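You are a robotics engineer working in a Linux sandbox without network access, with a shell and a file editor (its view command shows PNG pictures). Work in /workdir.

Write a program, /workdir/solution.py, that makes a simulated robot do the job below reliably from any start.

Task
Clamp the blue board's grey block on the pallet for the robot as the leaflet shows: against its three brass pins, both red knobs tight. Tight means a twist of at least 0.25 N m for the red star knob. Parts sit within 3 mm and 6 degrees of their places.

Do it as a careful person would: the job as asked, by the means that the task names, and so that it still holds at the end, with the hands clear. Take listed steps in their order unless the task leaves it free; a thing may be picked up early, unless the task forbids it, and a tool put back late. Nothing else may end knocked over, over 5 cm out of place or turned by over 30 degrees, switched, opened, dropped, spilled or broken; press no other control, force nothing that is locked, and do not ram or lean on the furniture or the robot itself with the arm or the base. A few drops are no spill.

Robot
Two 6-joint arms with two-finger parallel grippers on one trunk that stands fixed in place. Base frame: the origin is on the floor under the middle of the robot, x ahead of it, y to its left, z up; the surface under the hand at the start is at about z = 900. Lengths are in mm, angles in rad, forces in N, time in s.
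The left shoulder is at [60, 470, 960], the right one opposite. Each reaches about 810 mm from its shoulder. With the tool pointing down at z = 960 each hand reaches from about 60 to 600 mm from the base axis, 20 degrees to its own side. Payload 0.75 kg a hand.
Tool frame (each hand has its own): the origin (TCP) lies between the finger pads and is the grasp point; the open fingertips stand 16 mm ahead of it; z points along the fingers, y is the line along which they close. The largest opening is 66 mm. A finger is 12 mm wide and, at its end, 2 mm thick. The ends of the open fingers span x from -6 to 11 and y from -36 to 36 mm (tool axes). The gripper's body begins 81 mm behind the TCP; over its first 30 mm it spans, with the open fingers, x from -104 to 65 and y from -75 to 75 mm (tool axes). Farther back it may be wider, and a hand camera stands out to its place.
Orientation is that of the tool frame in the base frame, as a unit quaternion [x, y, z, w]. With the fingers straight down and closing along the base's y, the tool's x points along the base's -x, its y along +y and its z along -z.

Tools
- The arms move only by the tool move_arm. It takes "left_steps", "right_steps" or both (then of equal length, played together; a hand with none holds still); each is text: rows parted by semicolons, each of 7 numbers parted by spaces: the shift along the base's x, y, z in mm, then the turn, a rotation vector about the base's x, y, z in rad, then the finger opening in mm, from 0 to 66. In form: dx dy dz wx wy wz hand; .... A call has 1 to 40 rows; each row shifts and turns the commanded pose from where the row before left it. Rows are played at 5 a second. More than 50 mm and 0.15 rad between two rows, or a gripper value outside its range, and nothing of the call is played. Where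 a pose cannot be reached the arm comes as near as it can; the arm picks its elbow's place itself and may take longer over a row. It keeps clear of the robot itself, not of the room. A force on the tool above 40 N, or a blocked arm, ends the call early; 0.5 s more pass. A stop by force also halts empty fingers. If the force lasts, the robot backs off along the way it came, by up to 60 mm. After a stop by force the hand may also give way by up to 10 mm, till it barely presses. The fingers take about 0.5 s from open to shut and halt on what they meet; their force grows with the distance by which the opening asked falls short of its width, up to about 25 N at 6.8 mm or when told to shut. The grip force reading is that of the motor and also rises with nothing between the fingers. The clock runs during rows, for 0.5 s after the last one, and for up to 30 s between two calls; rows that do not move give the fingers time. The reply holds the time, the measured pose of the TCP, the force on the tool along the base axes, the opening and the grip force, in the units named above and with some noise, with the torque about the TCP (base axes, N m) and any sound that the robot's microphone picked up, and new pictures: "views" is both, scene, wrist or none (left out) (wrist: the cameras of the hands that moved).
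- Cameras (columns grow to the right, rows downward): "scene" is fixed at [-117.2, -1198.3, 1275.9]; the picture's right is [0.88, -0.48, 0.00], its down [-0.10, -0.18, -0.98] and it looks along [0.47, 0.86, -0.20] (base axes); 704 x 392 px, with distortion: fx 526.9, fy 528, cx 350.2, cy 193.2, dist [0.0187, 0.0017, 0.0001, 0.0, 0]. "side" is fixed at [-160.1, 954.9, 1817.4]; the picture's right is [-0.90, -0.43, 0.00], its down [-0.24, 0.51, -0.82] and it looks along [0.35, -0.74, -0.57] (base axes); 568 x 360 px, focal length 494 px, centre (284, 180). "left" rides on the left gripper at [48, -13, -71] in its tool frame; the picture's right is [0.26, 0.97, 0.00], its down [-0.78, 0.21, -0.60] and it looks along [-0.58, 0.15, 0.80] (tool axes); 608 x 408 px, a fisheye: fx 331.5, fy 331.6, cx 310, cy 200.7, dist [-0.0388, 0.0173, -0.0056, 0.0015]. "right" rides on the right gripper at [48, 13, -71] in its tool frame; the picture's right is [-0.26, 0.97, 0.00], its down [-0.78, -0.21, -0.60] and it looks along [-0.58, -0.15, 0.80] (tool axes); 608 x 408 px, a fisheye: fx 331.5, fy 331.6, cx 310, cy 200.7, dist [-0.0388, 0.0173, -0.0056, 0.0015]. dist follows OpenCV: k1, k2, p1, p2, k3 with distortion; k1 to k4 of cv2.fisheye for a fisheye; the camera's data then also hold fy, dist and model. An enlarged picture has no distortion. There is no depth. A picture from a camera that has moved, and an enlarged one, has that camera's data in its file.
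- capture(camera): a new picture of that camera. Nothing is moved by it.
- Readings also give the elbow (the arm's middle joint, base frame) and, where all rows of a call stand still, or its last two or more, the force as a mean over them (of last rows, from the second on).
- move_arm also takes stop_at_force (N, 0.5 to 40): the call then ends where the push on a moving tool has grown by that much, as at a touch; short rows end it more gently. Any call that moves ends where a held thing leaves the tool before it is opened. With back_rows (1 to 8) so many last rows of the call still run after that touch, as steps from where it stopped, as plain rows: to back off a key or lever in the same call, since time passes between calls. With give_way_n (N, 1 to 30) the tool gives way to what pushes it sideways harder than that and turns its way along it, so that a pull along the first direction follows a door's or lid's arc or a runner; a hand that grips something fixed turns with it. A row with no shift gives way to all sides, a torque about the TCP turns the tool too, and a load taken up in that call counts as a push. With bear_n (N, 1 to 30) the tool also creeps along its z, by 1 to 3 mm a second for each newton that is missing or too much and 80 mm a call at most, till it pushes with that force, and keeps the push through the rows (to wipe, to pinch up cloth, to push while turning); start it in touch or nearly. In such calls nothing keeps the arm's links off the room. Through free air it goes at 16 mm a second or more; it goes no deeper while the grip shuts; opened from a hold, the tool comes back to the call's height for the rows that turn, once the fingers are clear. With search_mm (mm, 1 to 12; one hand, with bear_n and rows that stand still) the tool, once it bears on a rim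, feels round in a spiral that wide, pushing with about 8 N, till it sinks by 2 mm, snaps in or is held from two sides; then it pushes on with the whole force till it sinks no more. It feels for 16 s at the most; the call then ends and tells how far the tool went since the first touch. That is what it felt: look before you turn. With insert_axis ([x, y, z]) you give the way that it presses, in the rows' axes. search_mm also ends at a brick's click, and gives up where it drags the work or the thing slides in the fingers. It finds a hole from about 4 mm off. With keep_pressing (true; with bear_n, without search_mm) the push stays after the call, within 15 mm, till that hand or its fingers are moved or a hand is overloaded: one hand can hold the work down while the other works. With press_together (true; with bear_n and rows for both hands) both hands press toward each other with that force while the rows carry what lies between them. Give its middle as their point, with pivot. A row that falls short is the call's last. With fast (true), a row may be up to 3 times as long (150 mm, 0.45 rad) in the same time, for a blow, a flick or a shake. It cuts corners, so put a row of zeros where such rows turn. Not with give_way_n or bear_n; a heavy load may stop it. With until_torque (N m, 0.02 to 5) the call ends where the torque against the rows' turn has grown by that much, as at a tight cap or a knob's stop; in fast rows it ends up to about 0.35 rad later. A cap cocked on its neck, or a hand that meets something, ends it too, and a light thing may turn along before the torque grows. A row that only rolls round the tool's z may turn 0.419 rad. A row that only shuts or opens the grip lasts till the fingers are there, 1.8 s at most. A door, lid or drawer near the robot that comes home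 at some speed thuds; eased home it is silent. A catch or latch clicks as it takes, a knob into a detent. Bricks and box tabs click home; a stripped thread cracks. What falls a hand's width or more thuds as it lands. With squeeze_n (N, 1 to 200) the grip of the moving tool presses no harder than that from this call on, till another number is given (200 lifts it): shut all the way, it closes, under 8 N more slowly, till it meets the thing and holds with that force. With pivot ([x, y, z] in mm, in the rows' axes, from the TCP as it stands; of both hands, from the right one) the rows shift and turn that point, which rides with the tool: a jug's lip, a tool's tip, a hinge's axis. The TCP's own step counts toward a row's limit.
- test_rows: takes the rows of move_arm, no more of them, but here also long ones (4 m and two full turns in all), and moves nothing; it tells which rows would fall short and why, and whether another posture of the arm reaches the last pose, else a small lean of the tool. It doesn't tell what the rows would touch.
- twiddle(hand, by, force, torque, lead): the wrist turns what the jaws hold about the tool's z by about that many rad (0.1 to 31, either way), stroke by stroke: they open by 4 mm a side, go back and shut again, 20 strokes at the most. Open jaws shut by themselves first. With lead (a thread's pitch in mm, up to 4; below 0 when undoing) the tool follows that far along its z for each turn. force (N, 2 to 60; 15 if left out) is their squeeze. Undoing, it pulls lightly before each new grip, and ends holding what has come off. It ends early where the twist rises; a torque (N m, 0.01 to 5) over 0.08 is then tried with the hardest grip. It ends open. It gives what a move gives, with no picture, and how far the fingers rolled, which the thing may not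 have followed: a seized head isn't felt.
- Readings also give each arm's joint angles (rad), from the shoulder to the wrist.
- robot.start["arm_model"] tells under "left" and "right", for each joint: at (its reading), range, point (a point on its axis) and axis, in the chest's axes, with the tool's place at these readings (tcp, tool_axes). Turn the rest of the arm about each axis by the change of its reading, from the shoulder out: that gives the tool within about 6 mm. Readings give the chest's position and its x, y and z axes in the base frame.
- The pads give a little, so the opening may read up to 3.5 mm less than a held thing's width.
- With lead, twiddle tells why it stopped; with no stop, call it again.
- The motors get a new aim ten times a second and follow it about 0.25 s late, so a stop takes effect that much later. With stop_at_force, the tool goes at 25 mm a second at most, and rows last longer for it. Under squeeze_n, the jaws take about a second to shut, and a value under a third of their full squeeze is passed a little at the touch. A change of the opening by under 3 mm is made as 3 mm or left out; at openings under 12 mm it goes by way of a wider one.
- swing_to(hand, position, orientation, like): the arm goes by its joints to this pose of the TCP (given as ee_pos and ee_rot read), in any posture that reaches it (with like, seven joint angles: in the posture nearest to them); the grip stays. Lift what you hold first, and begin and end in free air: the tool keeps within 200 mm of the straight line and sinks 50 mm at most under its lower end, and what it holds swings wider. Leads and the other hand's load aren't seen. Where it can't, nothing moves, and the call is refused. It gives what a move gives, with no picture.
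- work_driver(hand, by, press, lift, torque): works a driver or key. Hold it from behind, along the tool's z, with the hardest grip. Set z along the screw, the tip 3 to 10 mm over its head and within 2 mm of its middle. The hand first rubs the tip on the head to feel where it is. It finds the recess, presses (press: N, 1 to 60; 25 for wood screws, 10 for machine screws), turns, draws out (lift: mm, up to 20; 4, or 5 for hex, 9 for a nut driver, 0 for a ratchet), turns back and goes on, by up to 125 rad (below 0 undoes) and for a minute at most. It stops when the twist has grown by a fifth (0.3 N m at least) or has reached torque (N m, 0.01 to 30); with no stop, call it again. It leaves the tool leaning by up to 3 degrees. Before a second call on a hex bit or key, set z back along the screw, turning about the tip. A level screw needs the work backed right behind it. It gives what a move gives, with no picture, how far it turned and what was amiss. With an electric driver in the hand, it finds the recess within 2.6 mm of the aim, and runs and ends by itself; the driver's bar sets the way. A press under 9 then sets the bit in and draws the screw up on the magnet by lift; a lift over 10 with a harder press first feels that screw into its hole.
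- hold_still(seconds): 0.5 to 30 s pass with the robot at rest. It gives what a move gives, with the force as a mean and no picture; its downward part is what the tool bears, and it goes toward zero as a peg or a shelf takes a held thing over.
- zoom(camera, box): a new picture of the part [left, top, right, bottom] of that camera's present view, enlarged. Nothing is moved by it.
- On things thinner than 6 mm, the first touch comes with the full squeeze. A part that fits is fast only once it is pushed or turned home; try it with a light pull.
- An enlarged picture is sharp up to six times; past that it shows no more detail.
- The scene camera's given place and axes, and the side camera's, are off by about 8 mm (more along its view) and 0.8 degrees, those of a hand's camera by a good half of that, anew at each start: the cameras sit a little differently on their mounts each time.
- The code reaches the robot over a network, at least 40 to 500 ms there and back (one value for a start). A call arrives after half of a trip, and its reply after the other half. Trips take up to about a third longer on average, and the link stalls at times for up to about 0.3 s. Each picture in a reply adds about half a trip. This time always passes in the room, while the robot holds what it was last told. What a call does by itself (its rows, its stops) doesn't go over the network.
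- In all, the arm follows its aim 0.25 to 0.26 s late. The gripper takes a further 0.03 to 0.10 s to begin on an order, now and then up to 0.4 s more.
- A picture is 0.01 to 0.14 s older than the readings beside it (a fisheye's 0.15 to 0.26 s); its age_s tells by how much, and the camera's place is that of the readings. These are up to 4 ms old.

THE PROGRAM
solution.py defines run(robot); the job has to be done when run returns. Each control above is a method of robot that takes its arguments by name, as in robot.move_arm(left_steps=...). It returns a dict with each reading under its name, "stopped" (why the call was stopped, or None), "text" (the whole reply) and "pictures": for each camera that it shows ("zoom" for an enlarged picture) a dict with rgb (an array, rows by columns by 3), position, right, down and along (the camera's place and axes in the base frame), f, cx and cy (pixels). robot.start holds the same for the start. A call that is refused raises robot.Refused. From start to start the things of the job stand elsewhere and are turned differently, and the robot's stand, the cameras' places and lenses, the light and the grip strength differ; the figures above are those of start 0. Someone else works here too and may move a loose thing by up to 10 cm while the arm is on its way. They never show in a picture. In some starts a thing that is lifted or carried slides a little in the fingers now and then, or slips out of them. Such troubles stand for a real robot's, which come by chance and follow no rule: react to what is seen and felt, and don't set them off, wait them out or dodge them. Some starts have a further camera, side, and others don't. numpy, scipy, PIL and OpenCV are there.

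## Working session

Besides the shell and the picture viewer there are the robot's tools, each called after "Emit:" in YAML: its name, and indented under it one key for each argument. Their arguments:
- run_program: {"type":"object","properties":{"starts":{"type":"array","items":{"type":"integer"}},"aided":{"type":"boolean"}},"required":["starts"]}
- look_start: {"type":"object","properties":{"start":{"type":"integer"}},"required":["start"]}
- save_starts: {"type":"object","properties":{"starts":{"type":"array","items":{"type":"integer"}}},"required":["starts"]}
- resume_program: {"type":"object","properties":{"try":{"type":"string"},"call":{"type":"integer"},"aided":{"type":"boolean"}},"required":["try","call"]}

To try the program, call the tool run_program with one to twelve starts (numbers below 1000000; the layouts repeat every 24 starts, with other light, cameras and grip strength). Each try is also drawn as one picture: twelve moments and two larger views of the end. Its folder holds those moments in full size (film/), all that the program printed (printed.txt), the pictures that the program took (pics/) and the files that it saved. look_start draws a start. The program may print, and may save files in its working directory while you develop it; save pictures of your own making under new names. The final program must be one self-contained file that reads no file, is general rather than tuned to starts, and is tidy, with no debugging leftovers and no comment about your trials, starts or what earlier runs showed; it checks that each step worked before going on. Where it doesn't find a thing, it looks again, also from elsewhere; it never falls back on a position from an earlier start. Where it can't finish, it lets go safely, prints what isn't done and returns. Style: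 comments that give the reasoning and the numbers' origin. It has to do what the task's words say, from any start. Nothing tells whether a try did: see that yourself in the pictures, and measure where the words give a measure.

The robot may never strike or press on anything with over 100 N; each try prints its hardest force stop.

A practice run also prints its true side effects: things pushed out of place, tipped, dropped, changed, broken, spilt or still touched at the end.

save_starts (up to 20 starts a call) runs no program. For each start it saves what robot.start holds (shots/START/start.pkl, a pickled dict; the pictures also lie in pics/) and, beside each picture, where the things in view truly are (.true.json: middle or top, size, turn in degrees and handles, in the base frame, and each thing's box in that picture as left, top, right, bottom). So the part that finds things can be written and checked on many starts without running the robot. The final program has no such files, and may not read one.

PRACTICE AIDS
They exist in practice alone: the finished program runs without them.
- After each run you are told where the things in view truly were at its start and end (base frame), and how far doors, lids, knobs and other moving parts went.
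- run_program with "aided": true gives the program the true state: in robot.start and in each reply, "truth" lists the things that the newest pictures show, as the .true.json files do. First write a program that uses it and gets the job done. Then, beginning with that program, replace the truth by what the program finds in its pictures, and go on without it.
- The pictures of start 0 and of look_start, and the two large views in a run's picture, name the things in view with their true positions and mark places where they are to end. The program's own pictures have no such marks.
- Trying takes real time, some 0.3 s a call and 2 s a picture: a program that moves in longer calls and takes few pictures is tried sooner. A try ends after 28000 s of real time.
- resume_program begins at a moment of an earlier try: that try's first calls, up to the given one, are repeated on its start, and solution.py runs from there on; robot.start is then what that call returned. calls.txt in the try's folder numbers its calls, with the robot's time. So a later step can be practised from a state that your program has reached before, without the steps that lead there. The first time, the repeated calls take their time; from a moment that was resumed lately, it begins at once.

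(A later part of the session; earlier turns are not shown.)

```bash
cd /workdir && cat src/40_arm.py src/60_plan.py
```

```text
# ---------------------------------------------------------------- the arms

class Arm:
    """One arm: its kinematics, its moves and its camera."""

    STICK = 0.012  # half the shoulder's dead band: about 7 mm at the hand
    SAG = np.array([0, 0.015, 0.02, 0, -0.008, 0])  # how far the joints hang behind their aims

    def __init__(self, robot, name, calibration):
        self.robot, self.name, self.calibration = robot, name, calibration
        self.side = 1 if name == "left" else -1
        start = robot.start
        model = start["arm_model"][name]
        shoulder, elbow, wrist = np.array(model["point"])[[1, 3, 5]]
        self.upper, self.fore = norm(elbow - shoulder), norm(wrist - elbow)
        self.hand_length = norm(np.array(model["tcp"]) - wrist)
        self.chest = shift(*start["chest position"])
        self.shoulder = apply(self.chest, shoulder)
        # Angles here are those of the straight lines from joint to joint; the upper arm is cranked.
        crank = np.arctan2(60, 300)
        self.limits = np.array(model["range"])[[0, 1, 3, 4, 5, 6]] + [0.1, -0.1]
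        self.limits[1:3] += [[crank], [-crank]]
        # A straight elbow or wrist is singular, and the forearm is kept from rolling over.
        self.limits[2, 0], self.limits[4, 0], self.limits[3] = 0.36, 0.3, (-1.9, 1.9)
        self.lens = start["pictures"][name]
        self.note(start)
        axes = np.array([self.lens[k] for k in ("right", "down", "along")]).T
        self.mount = inv(self.read) @ pose(rot(rotvec(axes)), self.lens["position"])
        self.opening, self.lead = 66, 0.0
        self.load = None  # the part in the hand
        # Which directions (tangents, in steps of 0.05) are off the picture or behind a finger.
        tangents = np.moveaxis(np.mgrid[-20:21, -20:21], 0, -1).reshape(-1, 2) / 20
        far = apply(self.mount, 300 * np.c_[tangents, np.ones(len(tangents))])
        self.blind = (hand_shape(66, True).hides(self.mount[:3, 3], far, 4)
                      | (np.abs(tangents) > [0.67, 0.57]).any(1)).reshape(41, 41)

    def note(self, reply):
        def value(key):
            return np.array(reply[f"{self.name}_{key}"], float)

        TRACE["now"] = reply["t"]  #DBG
        self.read = pose(Rotation.from_quat(value("ee_rot")).as_matrix(), value("ee_pos"))
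        self.force, self.torque = value("force"), value("ft_torque")
        self.width = float(np.clip(value("gripper_width"), 0, 66))
        self.stopped = reply["stopped"]
        self.reply = reply  #DBG

    def forward(self, q):
        """The tool pose as it is read, for joint angles (or a stack of them)."""
        q = np.moveaxis(q, -1, 0)
        return (shift(*self.shoulder) @ turn(EZ, q[0]) @ turn(EY, q[1]) @ shift(z=self.upper)
                @ turn(EY, q[2]) @ shift(z=self.fore) @ turn(EZ, q[3]) @ turn(EY, q[4])
                @ turn(EZ, q[5]) @ shift(z=self.hand_length))

    def joints(self, T):
        """Elbow-up joint angles for read poses; out of reach, the elbow comes out straight."""
        wrist = T[..., :3, 3] - self.hand_length * T[..., :3, 2] - self.shoulder
        bend = np.arccos(np.clip(((wrist ** 2).sum(-1) - self.upper ** 2 - self.fore ** 2)
                                 / (2 * self.upper * self.fore), -1, 1))
        lean = (np.arctan2(norm(wrist[..., :2], axis=-1), wrist[..., 2])
                - np.arctan2(self.fore * np.sin(bend), self.upper + self.fore * np.cos(bend)))
        W = turn(EY, -lean - bend) @ turn(EZ, -yaw_of(wrist)) @ T
        return np.stack([yaw_of(wrist), lean, bend, np.arctan2(W[..., 1, 2], W[..., 0, 2]),
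                         np.arccos(np.clip(W[..., 2, 2], -1, 1)),
                         np.arctan2(W[..., 2, 1], -W[..., 2, 0])], -1)

    def slack(self, q):
        """How far the joints are from their limits."""
        return np.minimum(q - self.limits[:, 0], self.limits[:, 1] - q).min(-1)

    def tool_at(self, q, state=None):
        """Where the tool truly is, in the pallet's frame, when the joints read q."""
        base, offsets, _ = self.calibration.errors(self, state)
        return base @ self.forward(q + offsets)

    def solve(self, T):
        """The joint readings at which the tool truly is at T."""
        base, offsets, _ = self.calibration.errors(self)
        return self.joints(inv(base) @ T) - offsets

    @property
    def posture(self):
        return self.joints(self.read)

    @property
    def tool(self):
        return self.tool_at(self.posture)

    @property
    def foot(self):
        return apply(self.calibration.errors(self)[0], self.shoulder)

    @property
    def push(self):
        """The upward force on the tool. Friction shows mostly along the arm; that share is left out."""
        line = apply(self.read, -self.hand_length * EZ) - self.shoulder
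        return self.force[2] - line[2] * (self.force[:2] @ line[:2]) / (line[:2] @ line[:2])

    def camera(self, q, state=None):
        return self.tool_at(q, state) @ self.calibration.errors(self, state)[2]

    def raised(self, q, height):
        """Postures that much higher: straight up while the arm reaches, then by the shoulder."""
        T = self.forward(q)
        wrist = T[..., :3, 3] - self.hand_length * T[..., :3, 2] - self.shoulder
        out = norm(wrist[..., :2], axis=-1)
        ceiling = np.sqrt(np.maximum((0.98 * (self.upper + self.fore)) ** 2 - out ** 2, 0))
        straight = np.clip(ceiling - wrist[..., 2], 0, height)
        q = self.joints(shift(z=straight) @ T)
        q[..., 1] -= (height - straight) / out
        return q

    def carried(self):
        return [(self.load.kind, self.tool @ self.load.held)] if self.load else []

    def outline(self):
        """Points on the hand and its load, in the tool frame."""
        points = hand_points(round(max(self.width, self.opening)))
        if self.load:
            points = np.vstack([points, apply(self.load.held, self.load.kind.points)])
        return points

    def play(self, postures=(), rest=0, **options):
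        """Go through postures, one a row, and rest for some rows; tell whether all were played.

        Friction holds the shoulder until its aim is STICK ahead, so its aim leads by that much.
        """
        path, leads = np.vstack([self.posture, *postures]), [self.lead]
        for change in np.diff(path[:, 1]):
            moves = abs(change) > 1e-9
            leads.append(moves * np.clip(leads[-1] + 8 * change, -self.STICK, self.STICK))
        path[:, 1] += leads
        aims, steps = self.forward(path - self.SAG), []
        for twist in map(gap, aims, aims[1:]):
            parts = int(max(norm(twist[:3]) / 49, norm(twist[3:]) / 0.149)) + 1  # a row's limits
            steps += [twist / parts] * parts
        rows = [" ".join(f"{value:.5f}" for value in (*step, self.opening))
                for step in [*steps, *np.zeros((rest, 6))]]
        for first in range(0, len(rows), 40):
            text = ";".join(rows[first:first + 40])
            self.note(self.robot.move_arm(**{f"{self.name}_steps": text}, **options))
            if self.stopped:
                say("STOPPED", self.name, self.stopped)  #DBG
                break
        # The lead that is left shows best in the slope of the line from shoulder to wrist.
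        self.lead = np.clip((path[-1] - self.posture)[1:3] @ [1, 0.5], -self.STICK, self.STICK)
        keep("play", arm=self.name, path=path, leads=leads, steps=steps, q=self.posture, force=self.force, torque=self.torque, width=self.width, load=self.load and self.load.kind.name, text=self.reply["text"] if "ound" in self.reply["text"] else "")  #DBG
        return not self.stopped

    def follow(self, postures, pace=30, rest=0, **options):
        """Pass through postures at up to pace mm (or 0.004 rad for each mm) a row."""
        postures = np.vstack([self.posture, postures])
        poses = self.forward(postures)
        legs = np.array([*map(gap, poses, poses[1:])])
        legs = np.maximum(norm(legs[:, :3], axis=1), 250 * norm(legs[:, 3:], axis=1))
        way = np.r_[0, np.cumsum(legs + 1e-6)]
        # The first and the last row are half as long as the rest, to start and end gently.
        rows = np.ones(int(way[-1] / pace) + 2)
        rows[[0, -1]] = 0.5
        marks = np.cumsum(rows) * way[-1] / rows.sum()
        return self.play(np.array([np.interp(marks, way, q) for q in postures.T]).T, rest, **options)

    def sweep(self, start, end, n=25):
        """Postures that take the wrist along a straight line while its joints turn evenly."""
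        path = np.linspace(start, end, n)
        wrists = (self.forward(path[[0, -1]]) @ shift(z=-self.hand_length))[:, :3, 3]
        path[:, :3] = self.joints(pose(p=np.linspace(*wrists, n) + self.hand_length * EZ))[:, :3]
        return path

    def travel(self, goal, terrain):
        """Go to a posture: up, over what stands in the way, and down."""
        path, points = self.sweep(self.posture, goal), self.outline()
        heights = np.zeros(len(path))
        for _ in range(30):
            # A moving hand strays some 5 mm sideways and sags by up to 15 mm.
            lack = 22 - terrain.headroom(self.tool_at(self.raised(path, heights)), points, 12)[0]
            if lack.max() < 1:
                break
            heights += np.clip(lack, 0, 15)
        else:
            raise Setback("no clear way for the hand")
        # No dips between two obstacles.
        level = self.forward(path)[:, 2, 3]
        crest = np.where(heights > 0, level + heights, 0)
        crest = np.minimum(np.maximum.accumulate(crest), np.maximum.accumulate(crest[::-1])[::-1])
        heights = np.maximum(heights, crest - level)
        up, down = (self.raised(np.tile(path[i], (5, 1)), np.linspace(0, heights[i], 5))
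                    for i in (0, -1))
        route = np.vstack([up, self.raised(path, heights), down[::-1]])
        if not self.follow(route, 22 if self.load else 32, rest=2):
            raise Setback(f"the {self.name} arm was stopped on its way: {self.stopped}")

    def jog(self, frame, twists, tilt=2 * DEG):
        """Move a frame that rides with the hand by small twists, each counted from where it is now.

        The sticky shoulder sits out what the other joints can do at the price of that much tilt.
        """
        q, twists = self.posture, np.atleast_2d(twists)
        here = self.tool_at(q) @ frame
        J = np.array([gap(here, T @ frame) for T in self.tool_at(q + 1e-4 * np.eye(6))]) / 1e-4
        J[1], weights = 0, np.array([1, 1, 1, 25, 25, 25])
        changes = (twists * weights) @ np.linalg.pinv(J * weights)
        if norm((changes @ J - twists)[-1, 3:]) > tilt:
            changes = self.solve(nudge(here, twists) @ inv(frame)) - q
        if not self.play(q + changes):
            raise Setback(f"the {self.name} arm was stopped: {self.stopped}")

    def sink(self, T, frame, drop, gain=0.65, tilt=1.2 * DEG):
        """Lower a frame that rides with the hand toward T, steering it to the line above T."""
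        now, q = self.tool @ frame, self.solve(T @ inv(frame))
        height = now[2, 3] - T[2, 3]
        here, there = (self.tool_at(self.raised(q, h)) @ frame for h in (height, height - drop))
        self.jog(frame, gain * gap(now, here) + gap(here, there), tilt)
        error = gap(T, self.tool @ frame)
        say("      sink", float(drop), error * [1, 1, 1, 57, 57, 57], self.push, self.force, self.lead * 1000)  #DBG
        return error

    def reach(self, T, frame=np.eye(4), sideways=1.0, vertical=2.0):
        """Bring a frame to T by the readings: over it first, then down."""
        error, free = gap(T, self.tool @ frame), self.push
        for _ in range(16):
            aside = norm(error[:2])
            if aside < sideways and abs(error[2]) < vertical and norm(error[3:]) < 2 * DEG:
                return
            wait = error[2] > 0 and aside > 2 + 0.06 * error[2]
            error = self.sink(T, frame, 0 if wait else np.clip(0.65 * error[2], -20, 22), tilt=0.6 * DEG)
            if self.push > free + 10:
                break
        if norm(error[:3]) > 2 * vertical:
            raise Setback(f"the {self.name} hand met something on its way down")

    def fingers(self, opening):
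        self.opening = opening
        self.play(rest=2)

    def rise(self, height):
        """Go straight up. A new load or a push takes up part of the way, so the readings decide."""
        start = self.posture
        for _ in range(4):
            done = self.read[2, 3] - self.forward(start)[2, 3]
            if done < height - 4:
                steps = np.linspace(done, height, 5)[1:]
                self.follow(self.raised(np.tile(start, (4, 1)), steps), 12, rest=1)

    def picture(self, centre=(0, 0), half=0.75):
        """An enlarged picture of a square of the view, given in tangents off the lens's axis."""
        corners = np.add(centre, half * np.array([[-1, -1], [1, -1], [-1, 1], [1, 1]]))
        if self.lens.get("model") == "fisheye":
            off = norm(corners, axis=1, keepdims=True) + 1e-9
            corners = corners * np.arctan(off) / off
        u, v = (self.lens["f"] * corners + [self.lens["cx"], self.lens["cy"]]).T
        rows, columns = self.lens["rgb"].shape[:2]
        left, top = np.clip([u[::2].max(), v[:2].max()], 0, [columns - 60, rows - 60])
        right, bottom = np.clip([u[1::2].min(), v[2:].min()], [left + 60, top + 60], [columns, rows])
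        window = [int(round(edge)) for edge in (left, top, right, bottom)]
        return self.robot.zoom(camera=self.name, box=window)["pictures"]["zoom"]


class Calibration:
    """A Kalman filter for where the board stands and for what the arms' readings get wrong.

    The state: the board's x, y and yaw; then for each arm its base (a twist), six
    joint offsets and the camera's seat on the hand (a twist).
    """

    def __init__(self):
        self.reset()

    def reset(self):
        self.state = np.zeros(39)
        # The task gives some mm and up to 6 degrees for the hand, 5 mm and half a degree
        # for its camera. Where the robot stands is unknown but common to both arms.
        arm = [6, 6, 6, 0.005, 0.005, 0.005, 0.015, 0.015, 0.015, 0.05, 0.05, 0.07,
               5, 5, 5, 0.008, 0.008, 0.008]
        self.cov = np.diag(np.square([40, 40, 0.25] + arm + arm))
        for i, sigma in ((3, 300), (4, 300), (5, 15), (8, 0.3)):
            self.cov[np.ix_([i, i + 18], [i, i + 18])] += sigma ** 2
        self.state[[5, 23]] = BENCH - 900

    @staticmethod
    def span(arm):
        return np.arange(18) + (3 if arm.side > 0 else 21)

    def errors(self, arm, state=None):
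        x = (self.state if state is None else state)[self.span(arm)]
        return nudge(arm.chest, x[:6]) @ inv(arm.chest), x[6:12], nudge(arm.mount, x[12:])

    def board(self, state=None):
        x = self.state if state is None else state
        return shift(x[0], x[1], BOARD_TOP) @ turn(EZ, x[2])

    def centre_on(self, T, arms):
        """Make T the origin."""
        for arm in arms:
            moved = inv(T) @ self.errors(arm)[0] @ arm.chest
            self.state[self.span(arm)[:6]] = gap(arm.chest, moved)

    def loosen(self, arm, sigma):
        """Play and sag shift the joints a little with each change of posture or load."""
        joints = self.span(arm)[6:12]
        self.cov[joints, joints] += (sigma * np.array([1, 1, 1, 2, 2, 2])) ** 2

    def expect(self, relation):
        """For a pose that depends on the state: its value, Jacobian and covariance."""
        T = relation(self.state)
        J = np.array([gap(T, relation(self.state + d)) for d in 1e-4 * np.eye(39)]).T / 1e-4
        return T, J, J @ self.cov @ J.T

    def learn(self, relation, T, prior, posterior):
        """Take in that a fit found that pose to be T, narrowing its covariance as given."""
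        expected, J, own = self.expect(relation)
        gain = self.cov @ J.T @ np.linalg.inv(prior)
        step = np.zeros(39)
        for _ in range(4):
            step = gain @ (gap(relation(self.state + step), T) + J @ step)
        self.state = self.state + step
        self.cov = self.cov - gain @ (prior - posterior) @ gain.T
        # A large correction is itself in doubt.
        self.cov = (self.cov + self.cov.T) / 2 + np.diag((0.15 * step) ** 2)
# ---------------------------------------------------------------- choosing grips

# A place to put a part. entry: how far it sinks there after the first touch.
# goal: which of its kind's goals that is, or None for a rest on the way.
Place = namedtuple("Place", "T entry goal")
# grip: the tool's pose in the part's frame. cost: of the whole way that this move begins.
Move = namedtuple("Move", "cost part arm grip opening place")
MOVE_COST = 3.0  # one more pick and place is as bad as leaning the hand by 55 degrees at both ends
FIRST_TURN = 70 * DEG  # a knob is turned this far onto its thread before it is let go


def rate_poses(arm, tools, width, terrain, lift):
    """The cost of each tool pose (inf if it is impossible) and the opening that fits there."""
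    costs, openings = np.full(len(tools), np.inf), np.zeros(len(tools))
    lean, roll = np.arccos(np.clip(-tools[:, 2, 2], -1, 1)), np.abs(tools[:, 2, 1])
    # The hand comes straight down, so its fingers have to close about level.
    picks = np.flatnonzero((lean < 78 * DEG) & (roll < min(roll.min() + 0.3, 0.6)))
    stretch = np.zeros(len(tools))
    for height in (lift, 0):
        if len(picks):
            q = arm.solve(shift(z=height) @ tools[picks])
            stretch[picks] = np.maximum(0.75 - q[:, 2], 0)  # a nearly straight arm moves jerkily
            picks = picks[arm.slack(q) > 0]
    for spare, cost in ((12, 0), (6, 0.8)):
        tight, near, wide = terrain.headroom(tools[picks], hand_points(width + spare), 2, 5, 10) < 0.5
        cost = np.where(tight, np.inf, cost + near + 0.4 * wide)
        better = cost < costs[picks]
        costs[picks[better]], openings[picks[better]] = cost[better], width + spare
        picks = picks[near]
    return costs + (lean / (45 * DEG)) ** 2 + 4 * roll + 2.5 * stretch, openings


def rate_place(arm, kind, place, grips, terrain):
    """The cost and the opening for each grip of a part at a place."""
    turns = np.linspace(0, -FIRST_TURN, 3 if kind is KNOB and place.goal is not None else 1)
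    rated = np.array([rate_poses(arm, T @ grips, kind.width, terrain, place.entry + 8)
                      for T in place.T @ turn(EZ, turns)])
    return rated[:, 0].max(0), rated[:, 1].min(0)


class Station:
    """A place of a part, with the cheapest twin of each grip for each arm."""

    def __init__(self, arms, kind, place, terrain):
        grips = (kind.twins[:, None] @ kind.grips).reshape(-1, 4, 4)
        rated = np.array([rate_place(arm, kind, place, grips, terrain) for arm in arms])
        costs, self.openings = rated.swapaxes(0, 1).reshape(2, len(arms), len(kind.twins), -1)
        self.place, self.costs, self.twins = place, costs.min(1), costs.argmin(1)


def rests(scene, kind, terrain):
    """Free places to put a part down for a new grip or for the other arm."""
    if kind.round:
        return [Place(T, kind.entry, None) for T in scene.holes(kind) if terrain.height(T[:3, 3], 12) < 1]
    board, places = scene.calibration.board(), []
    # On the board, or on the bench before the pallet, no nearer its edge than the board lies.
    front = apply(board, SLAB.corners)[:, 0].min()
    for T, half in ((board, (70, 125)), (shift(front + 45, 0, BENCH), (5, 125))):
        x, y, yaw = np.random.default_rng(0).uniform(-1, 1, (3, 400))
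        poses = T @ shift(x * half[0], y * half[1], kind.foot) @ turn(EZ, np.pi * yaw)
        under = apply(poses, kind.points)
        flat = (terrain.height(under) > T[2, 3] - 1) & (terrain.height(under, 10) < T[2, 3] + 1)
        places += [Place(spot, 0, None) for spot in poses[flat.all(1)][:30]]
    return places


def plan(scene, part, ends):
    """The first move on the cheapest way of a part to one of those places; its cost may be inf."""
    kind, terrain = part.kind, scene.terrain(part)
    here = Place(part.T, kind.entry * kind.round, None)
    stations = [Station(scene.arms, kind, place, terrain) for place in [here, *ends]]

    def cheapest():
        costs = np.array([station.costs for station in stations])
        legs = (costs[:, None] + costs + kind.grip_costs).min((2, 3)) + MOVE_COST
        to_go = np.full(len(stations), np.inf)
        to_go[1:1 + len(ends)] = 0
        for _ in range(2):
            to_go = np.minimum(to_go, (legs + to_go).min(1))
        return stations[np.argmin(legs[0] + to_go)], (legs[0] + to_go).min()

    start, (end, cost) = stations[0], cheapest()
    if cost > 2 * MOVE_COST + start.costs.min() + min(station.costs.min() for station in stations[1:]):
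        stations += [Station(scene.arms, kind, place, terrain) for place in rests(scene, kind, terrain)]
        end, cost = cheapest()
    say("plan", kind.name, part.T[:3, 3], "->", end.place.T[:3, 3], end.place.goal, "cost", cost, len(stations))  #DBG
    arm, grip = np.unravel_index(np.argmin(start.costs + end.costs + kind.grip_costs), start.costs.shape)
    twin = start.twins[arm, grip]
    return Move(cost, part, scene.arms[arm], kind.twins[twin] @ kind.grips[grip],
                start.openings[arm, twin, grip], end.place)


def landing(arm, places, terrain):
    """For the load as it sits in the hand: the best of the places, its pose there and the opening."""
    kind, offers = arm.load.kind, []
    for place in places:
        costs, openings = rate_place(arm, kind, place, kind.twins @ inv(arm.load.held), terrain)
        poses = place.T @ kind.twins
        # Of poses that are about as good, the one that the wrist is nearest to.
        costs += 0.1 * np.abs(arm.solve(poses @ inv(arm.load.held)) - arm.posture).max(1)
        offers += zip(costs, [place] * len(costs), poses, openings)
    cost, *best = min(offers, key=lambda offer: offer[0], default=[np.inf])
    return best if np.isfinite(cost) else None


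def widest_swing(scene, knob):
    """The arm and the grip that turn a knob farthest at a stroke, and the yaws it runs between."""
    terrain, yaws, offers = scene.terrain(knob), np.arange(72) * 5 * DEG, []
    for arm in scene.arms:
        for grip in KNOB.grips[KNOB.grip_costs == 0]:
            tools = KNOB.goals[knob.goal] @ turn(EZ, yaws) @ grip
            free = ((arm.slack(arm.solve(shift(z=KNOB.entry) @ tools)) > 0.08)
                    & (terrain.headroom(tools, hand_points(62), 8)[0] > 4))
            ends = np.flatnonzero(~np.tile(free, 2))
            run = np.diff(ends).argmax()
            low, high = (ends[run] + 1) * 5 * DEG, (ends[run + 1] - 1) * 5 * DEG
            # A leaning hand swings the whole arm about, so it has to earn that.
            offers.append((high - low - 0.8 * np.arccos(-grip[2, 2]), arm, grip, high, low))
    return max(offers, key=lambda offer: offer[0])[1:]
```

```bash
cd /workdir && cat src/25_things.py src/37_search.py; cat a16.py; cat dev/e9.py; cat lg.sh
```

```text
# ---------------------------------------------------------------- the things
# The program works in the pallet's frame: origin in the middle of its top, x away
# from the robot, y to the left. Sizes are those of the kit, measured in close-ups.

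BENCH, BOARD_TOP = -24.0, -4.2  # the pallet is 24 thick, the board 20
PIN_HOLES = [(0, 44.4), (25.4, 22), (25.4, -22)]
PILLAR_HOLES = [(0, 102), (0, -102)]
STUDS = [(0, 66), (0, -66)]
STUD_TOP = 85.0
BOARD_HOLES = [(-60, 25), (-60, 75), (-60, 125), (60, 60), (60, 120)]

STUD_RODS = [rod(4.7, 0, STUD_TOP, DARK, x, y, 5) for x, y in STUDS]
PALLET = Shape(
    "pallet", [box(-65, 65, -125, 125, BENCH, 0)] + STUD_RODS, drawn=STUD_RODS,
    marks=[loop(oblong(-62, -48, -125, 125, 0), YELLOW, 6),
           loop(oblong(-65, 65, -125, 125, 0), ANY, 12)]
    + [loop(circle(6.05, 0, x, y, 16), DARK) for x, y in PIN_HOLES + PILLAR_HOLES]
    + [loop(circle(4.75, 0, x, y, 16), DARK) for x in (-36, 36) for y in (-110, 110)])
SLAB = box(-95, 95, -150, 150, -20, 0, BLUE, 6)
BOARD = Shape(
    "board", [SLAB] + [box(-80, 18, y - 3, y + 3, 0, 7) for y in (-111, -65)], drawn=[SLAB],
    marks=[loop(circle(5.5, -0.55, x, y, 16), DARK) for x, y in BOARD_HOLES], slack=0.8)


def lathe(tint, *profile):
    """The solids of a round thing, from pairs of radius and height, bottom up."""
    return [Solid(circle(*a), circle(*b), tint, 2.5)
            for a, b in zip(profile, profile[1:]) if b[1] > a[1]]


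def strap_outline(z):
    return np.c_[[-48, 26, 44, 44, 26, -48], [-13, -13, -7, 7, 13, 13], np.full(6, float(z))]


def star_outline(z):
    angles = (60 * np.arange(6)[:, None] + [-5.7, 5.7, 16.6, 43.4]).ravel() * DEG
    radii = np.tile([16.6, 16.6, 20, 20], 6)
    return np.c_[radii * np.cos(angles), radii * np.sin(angles), np.full(24, z)]


class Loose(Shape):
    """A thing that may lie anywhere, any way up.

    turns: how many turns about z leave it alike; flips: whether it is alike upside down.
    colour: a tint, and the least share of it that the thing shows in any light.
    """

    def __init__(self, name, solids, turns, flips, colour=(ANY, 0), **more):
        super().__init__(name, solids, **more)
        self.colour, self.round, self.foot = colour, turns > 6, -self.corners[:, 2].min()
        self.twins = turn(EZ, 2 * np.pi * np.arange(turns) / turns)
        if flips:
            self.twins = np.vstack([self.twins, self.twins @ turn(EX, np.pi)])


class Kind(Loose):
    """A kind of part. In its own frame it stands upright and is gripped along y.

    width: between the fingers. holds: x, z and cost of the places to grip it.
    goals: its places on the pallet. entry: how far it sinks there after the first touch.
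    """

    def __init__(self, name, solids, width, holds, goals, entry, **more):
        super().__init__(name, solids, **more)
        self.width, self.goals, self.entry = width, goals, entry
        # The fingertips, 16 mm ahead of the TCP and 2.5 mm aside, should reach well past the hold.
        grips = [(shift(x, 0, z) @ turn(EY, np.pi + lean * DEG) @ shift(-2.5, 0, past - 16),
                  cost + shallow)
                 for x, z, cost in holds for past, shallow in ((9, 0), (4.5, 0.6))
                 for lean in np.arange(-75, 76, 7.5)]
        self.grips, self.grip_costs = (np.array(column) for column in zip(*grips))


PIN = Kind(
    "pin", lathe(ANY, (4, -26), (4.8, -25), (4.8, -12), (8, -12), (8, 10.5), (6.9, 12)),
    width=16, holds=[(0, 4, 0)], turns=24, flips=False, colour=(YELLOW, 0.1),
    goals=[shift(x, y, 12) for x, y in PIN_HOLES], entry=14)
BLOCK = Kind(
    "block", [box(-36, 36, -17, 17, -32, 32)],
    width=34, holds=[(0, 12, 0), (0, 22, 0.3), (12, 22, 1), (-12, 22, 1)], turns=2, flips=True,
    goals=[shift(0.4, 0.4, 32) @ turn(EZ, np.pi / 2)], entry=0)
PILLAR = Kind(
    "pillar", lathe(ANY, (4, -43), (4.8, -42), (4.8, -32), (11, -32),
                    (11, 32), (4.8, 32), (4.8, 42), (4, 43)),
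    width=22, holds=[(0, 18, 0), (0, 5, 0.2)], turns=24, flips=True,
    goals=[shift(x, y, 32) for x, y in PILLAR_HOLES], entry=11)
STRAP = Kind(
    "strap", [Solid(strap_outline(-6), strap_outline(6), ANY, 3)],
    marks=[loop(circle(6.55, z, x, 0, 16), ANY) for x in (0, -36) for z in (-6, 6)],
    width=26, holds=[(-3, 1, 0), (-3, 4, 0.2), (-18, 2, 0.5), (12, 2, 0.5)],
    turns=1, flips=True, colour=(DARK, -0.76),
    goals=[shift(x, y, 70) @ turn(EZ, -np.sign(y) * np.pi / 2) for x, y in STUDS], entry=21)
KNOB = Kind(
    "knob", [rod(20, -8, 8), rod(10.5, -22, -8)],
    drawn=[Solid(star_outline(-8), star_outline(8), RED, 3).rims(), rod(10.5, -22, -8)], slack=3.8,
    width=39, holds=[(0, 1, 0)], turns=6, flips=False, colour=(RED, 0.3),
    goals=[shift(x, y, 98) for x, y in STUDS], entry=9)
KINDS = [PIN, BLOCK, PILLAR, STRAP, KNOB]  # in the leaflet's order

# Things that are only kept clear of: the wrench's red grip, the swarf tin, and the room
# behind the pallet, where the leaflet leans back.
HANDLE = Loose("handle", [rod(10.7, -55, 55, RED)], 24, True, (RED, 0.3))
TIN = Loose("tin", [Solid(circle(41, -25), circle(45, 25), step=6)], 24, True)
BEHIND = Shape("behind", [Solid(oblong(108, 390, -260, 200, BENCH), oblong(215, 390, -260, 200, 250),
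                                step=200)])
# Until the parts are found, the hands stay higher than any of them stands.
UNSEEN = Shape("unseen", [box(-500, 800, -900, 900, BENCH, 100, step=900)])


def hand_shape(opening, sight=False):
    """The gripper in the tool frame; for sight, only what its own camera sees."""
    def section(side, x0, x1, inner, outer, z):
        return oblong(x0, x1, *sorted(side * (opening / 2 + y) for y in (inner, outer)), z)

    solids = []
    for side in (1, -1):
        solids += [Solid(section(side, -21.9, 19.1, 5.5, 26.6, -40),
                         section(side, -2.25, 7.75, 0.05, 1.7, 16.1), DARK, 2.5),
                   Solid(section(side, -29, 28, 7, 28, -78), section(side, -29, 28, 5.5, 28, -40))]
    if sight:
        return Shape("fingers", solids, drawn=[tip.outline_above(-24) for tip in solids[::2]])
    # The fingers' rail, the camera, the housing opposite it, and the motor with the wrist.
    return Shape("hand", solids + [box(*size, step=10) for size in (
        (-44, 32, -78, 78, -107, -76), (28, 68, -30, 30, -98, -66),
        (-120, -40, -26, 26, -140, -91), (-47, 34, -40, 40, -235, -100))])


@lru_cache(None)
def hand_points(opening):
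    """Points on the gripper, without those that lie inside it."""
    hand = hand_shape(opening)
    return hand.points[hand.distance(hand.points) > -4.1]
# ---------------------------------------------------------------- finding loose things

def sight(cameras, points, near, terrain, blind):
    """How well each camera sees each point: 1 from near, less from afar, 0 if it is hidden."""
    local = apply(inv(cameras), points)
    tangents = local[..., :2] / np.maximum(local[..., 2:], 1)
    u, v = np.moveaxis(np.clip(np.round(20 * tangents) + 20, 0, 40).astype(int), -1, 0)
    rays = cameras[:, None, :3, 3] - points
    probes = points[:, None] + unit(rays)[:, :, None] * np.arange(8, 100, 10)[:, None]
    free = (probes[..., 2] > terrain.height(probes)).all(2)
    return free * ~blind[u, v] * np.minimum(near / norm(rays, axis=2), 1) ** 2


@lru_cache(None)
def stances(thing):
    """The ways for a thing to lie, 15 degrees of yaw apart.

    Each has a line of points under it, its turns as it tips along that line, and for
    each turn the height of its underside over those points.
    """
    found, xs = [], np.arange(-55, 56, 5)
    skin = np.vstack([thing.corners] + [solid.samples[:, :3] for solid in thing.solids])
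    for base in np.eye(4), turn(EX, np.pi), turn(EY, np.pi / 2), turn(EX, np.pi / 2):
        tipped = turn(EY, np.arange(-42, 43, 7) * DEG) @ base
        points = apply(tipped, skin)[:, None]
        underside = np.where(np.abs(points[..., 0] - xs[:, None]) <= 2.5, points[..., 2], np.inf).min(2)
        for yaw in turn(EZ, np.arange(0, 360, 15) * DEG):
            twins = yaw @ base @ thing.twins
            if all(np.abs(twins - turns[6]).max((1, 2)).min() > 0.01 for _, turns, _ in found):
                found.append((np.outer(xs, yaw[:3, 0]), yaw @ tipped, underside))
    return found


def resting_poses(thing, spots, terrain):
    """For each stance, the poses over those spots in which tipping either way lifts the thing."""
    for below, turns, underside in stances(thing):
        z = (terrain.height(spots[:, None] + below)[:, None] - underside).max(2)
        spot, tip = np.nonzero((z[:, 1:-1] < z[:, :-2]) & (z[:, 1:-1] < z[:, 2:]))
        yield shift(*spots[spot, :2].T, z[spot, tip + 1]) @ turns[tip + 1]


@lru_cache(None)
def aspects(thing):
    """28 edge samples of a thing (place, tangent) for each 15 degrees of latitude and longitude."""
    table = np.zeros((13, 24, 56, 3), np.float32)
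    for down, around in np.ndindex(13, 24):
        samples = thing.edges(apply(turn(EZ, 15 * around * DEG) @ turn(EY, 15 * down * DEG), 280 * EZ))
        table[down, around] = samples[np.arange(28) * len(samples) // 28, :6].reshape(56, 3)
    return table


class EdgeMap:
    """For 12 directions, each pixel's distance from an edge that no known thing explains."""

    def __init__(self, view, known):
        self.view = view
        slopes = np.array([cv2.Sobel(view.image, cv2.CV_32F, *way) for way in ((1, 0), (0, 1))])
        channel = (slopes ** 2).sum(0).argmax(2)[None, ..., None]
        dx, dy = np.take_along_axis(slopes, channel, 3)[..., 0] * np.sqrt(150 / (view.image.mean(2) + 40))
        edges = cv2.Canny(dx.astype(np.int16), dy.astype(np.int16), 16, 30, L2gradient=True)
        for shape, T in known:
            samples = view.edges(shape, T, [thing for thing in known if thing[1] is not T])
            ends = [view.pixels(apply(T, samples[:, :3] + way * samples[:, 3:6])) for way in (-3, 3)]
            cv2.polylines(edges, list(np.stack(ends, 1).round().astype(np.int32)), False, 0, 3)
        heading = np.arctan2(dx, -dy)
        self.distances = np.array([
            cv2.distanceTransform(255 - edges * (np.cos(2 * (heading - k * np.pi / 12)) > 0.75), cv2.DIST_L2, 3)
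            for k in range(12)])
        self.distances[:, [0, -1]] = self.distances[:, :, [0, -1]] = 99

    def score(self, thing, poses, slack):
        """For each pose, the share of the thing's outline that has an edge within slack mm."""
        own = (inv(self.view.T) @ poses).astype(np.float32)
        eyes = unit(inv(own)[:, :3, 3])
        down, around = np.round(np.array([np.arccos(eyes[:, 2]), yaw_of(eyes)]) * 12 / np.pi).astype(int)
        samples = aspects(thing)[down, around % 24] @ own[:, :3, :3].swapaxes(1, 2)
        (x, y, z), (dx, dy, dz) = (samples[:, ::2] + own[:, None, :3, 3]).T, samples[:, 1::2].T
        k = np.round(np.arctan2(dy * z - y * dz, dx * z - x * dz) * (12 / np.pi)).astype(int) % 12
        scale = self.view.f / np.maximum(z, 1)
        u, v = (np.clip(offset * scale + float(centre + 0.5), 0, size - 1).astype(int)
                for offset, centre, size in zip((x, y), self.view.centre, self.view.size))
        return np.maximum(1 - self.distances[k, v, u] / (1 + slack * scale), 0).mean(0)


def candidates(thing, spots, views, known, holes=(), count=8):
    """Fits of a thing that rests over one of the spots or stands in a hole, the best first."""
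    terrain, maps = Terrain(known), [EdgeMap(view, known) for view in views]
    tint, least = thing.colour

    def score(poses, slack):
        middles = poses[:, :3, 3]
        weights = np.array([view.open(middles) * np.minimum(250 / norm(middles - view.T[:3, 3], axis=1), 1) ** 2
                            for view in views])
        if tint.any():
            shares = np.array([view.share(middles, tint) for view in views])
            weights *= (weights * (shares - least)).sum(0) > 0
        total = np.zeros(len(poses))
        for edge_map, weight, shown in zip(maps, weights, weights > 0.25):
            total[shown] += weight[shown] * edge_map.score(thing, poses[shown], slack)
        # A single view cannot tell near from far, so it counts for less than several.
        return total / ((weights * (weights > 0.25)).sum(0) + 0.5)

    batches = [*resting_poses(thing, spots, terrain), np.reshape(holes, (-1, 4, 4))]
    poses, scores = np.vstack(batches), np.concatenate([score(batch, 6) for batch in batches])
    random, fits = np.random.default_rng(0), []
    while len(fits) < 3 * count and scores.max(initial=0) > 0.15:
        T = poses[scores.argmax()]
        near = np.flatnonzero(norm(poses[:, :3, 3] - T[:3, 3], axis=1) < 9)
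        alike = np.einsum("aij,bij->ab", poses[near, :3, :3], (T @ thing.twins)[:, :3, :3]).max(1) > 2.7
        scores[near[alike]] = 0
        for size in 1, 0.7, 0.5, 0.3:
            twists = size * random.normal(size=(120, 6)) * [2.5, 2.5, 0.7, 0, 0, 0.08]
            if 0.02 < abs(T[2, 2]) < 0.999:
                twists[:, 2:5] = size * random.normal(size=(120, 3)) * [2, 0.07, 0.07]
            tries = np.vstack([[T], nudge(T, twists)])
            marks = score(tries, 4 * size)
            T = tries[marks.argmax()]
        fits.append((marks.max(), T))
    fits = [Fit(thing, T, resting_doubt(thing, T), views, known, (5, 3, 3))
            for _, T in sorted(fits, key=lambda fit: -fit[0])[:count]]
    return sorted(fits, key=lambda fit: -fit.merit)


def resting_doubt(thing, T):
    """The covariance of a resting thing's pose: what it rests on fixes its height and tilt."""
    flat = np.abs(T[2, :3]).max() > 0.999 and not (thing.round and abs(T[2, 2]) < 0.9)
    tip = 0.01 if flat else 0.04
    cov = spread([1, 1, 1, tip, tip, 0.001 if thing.round else 0.04], T[:3, :3] if thing.round else np.eye(3))
    cov[:3, :3] = np.diag(np.square([1.5, 1.5, 0.5 if flat else 1]))
    return cov
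from dev.dims import *
for s in map(int,sys.argv[1:]):
    S,V,tr=surveyed(s);t0=time.time();S.survey=lambda:V
    def no(*a,**k): raise Setback('more looks')
    S.look_at=no
    try: S.take_stock()
    except Setback as e: print(e)
    o=[f"{p.kind.name}{min([norm(p.T[:3,3]-t.T[:3,3]) for t in tr if t.kind is p.kind],default=0):.0f}" for p in S.parts];t1=time.time()
    def pick(m):
        a=m.arm;a.read=a.forward(a.solve(m.part.T@m.grip));a.load=m.part;m.part.held=inv(m.grip);o.append(f"{m.part.kind.name[:3]}:{a.name[0]}{np.arccos(-a.tool[2,2].clip(-1,1))/DEG:.0f}")
    def put(a,places):
        pl,T,op=landing(a,places,S.terrain());p=a.load;a.read=a.forward(a.solve(T@inv(p.held)));p.T,p.held,a.load=T,None,None;o[-1]+=f"/{np.arccos(-a.tool[2,2].clip(-1,1))/DEG:.0f}"
    def screw(k):
        a,g,h,l=widest_swing(S,k);k.tight=True;o.append(f"[{a.name[0]}{np.arccos(-g[2,2])/DEG:.0f} {(h-l)/DEG:.0f}]")
    S.pick,S.put,S.screw_down=pick,put,screw
    try: S.assemble()
    except Setback as e: print(e)
    print(s,*o,round(t1-t0),round(time.time()-t1),flush=True)
main=run
def run(robot):
    TRACE['on']=True;keep('start',start=robot.start)
    class Spy:
        start=robot.start
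        def __getattr__(s,k): return getattr(robot,k)
        def zoom(s,**k):
            r=robot.zoom(**k)
            if r.get('truth'): keep('truth',things=[t for t in r['truth'] if any(n in t['name'] for n in('pin','block','pillar','strap','knob','pallet','board'))])
            return r
    main(Spy())
# lg.sh run start t0 t1 [grep -v pattern]
awk -v a=$3 -v b=$4 '$1>=a && $1<=b' runs/$(printf %03d $1)_*start$2/log.txt | grep -v "${5:-zzzz}" | sed -E 's/([0-9]\.[0-9])[0-9]([] ])/\1\2/g;s/  */ /g;s/\[ /[/g' | cut -c1-170
```

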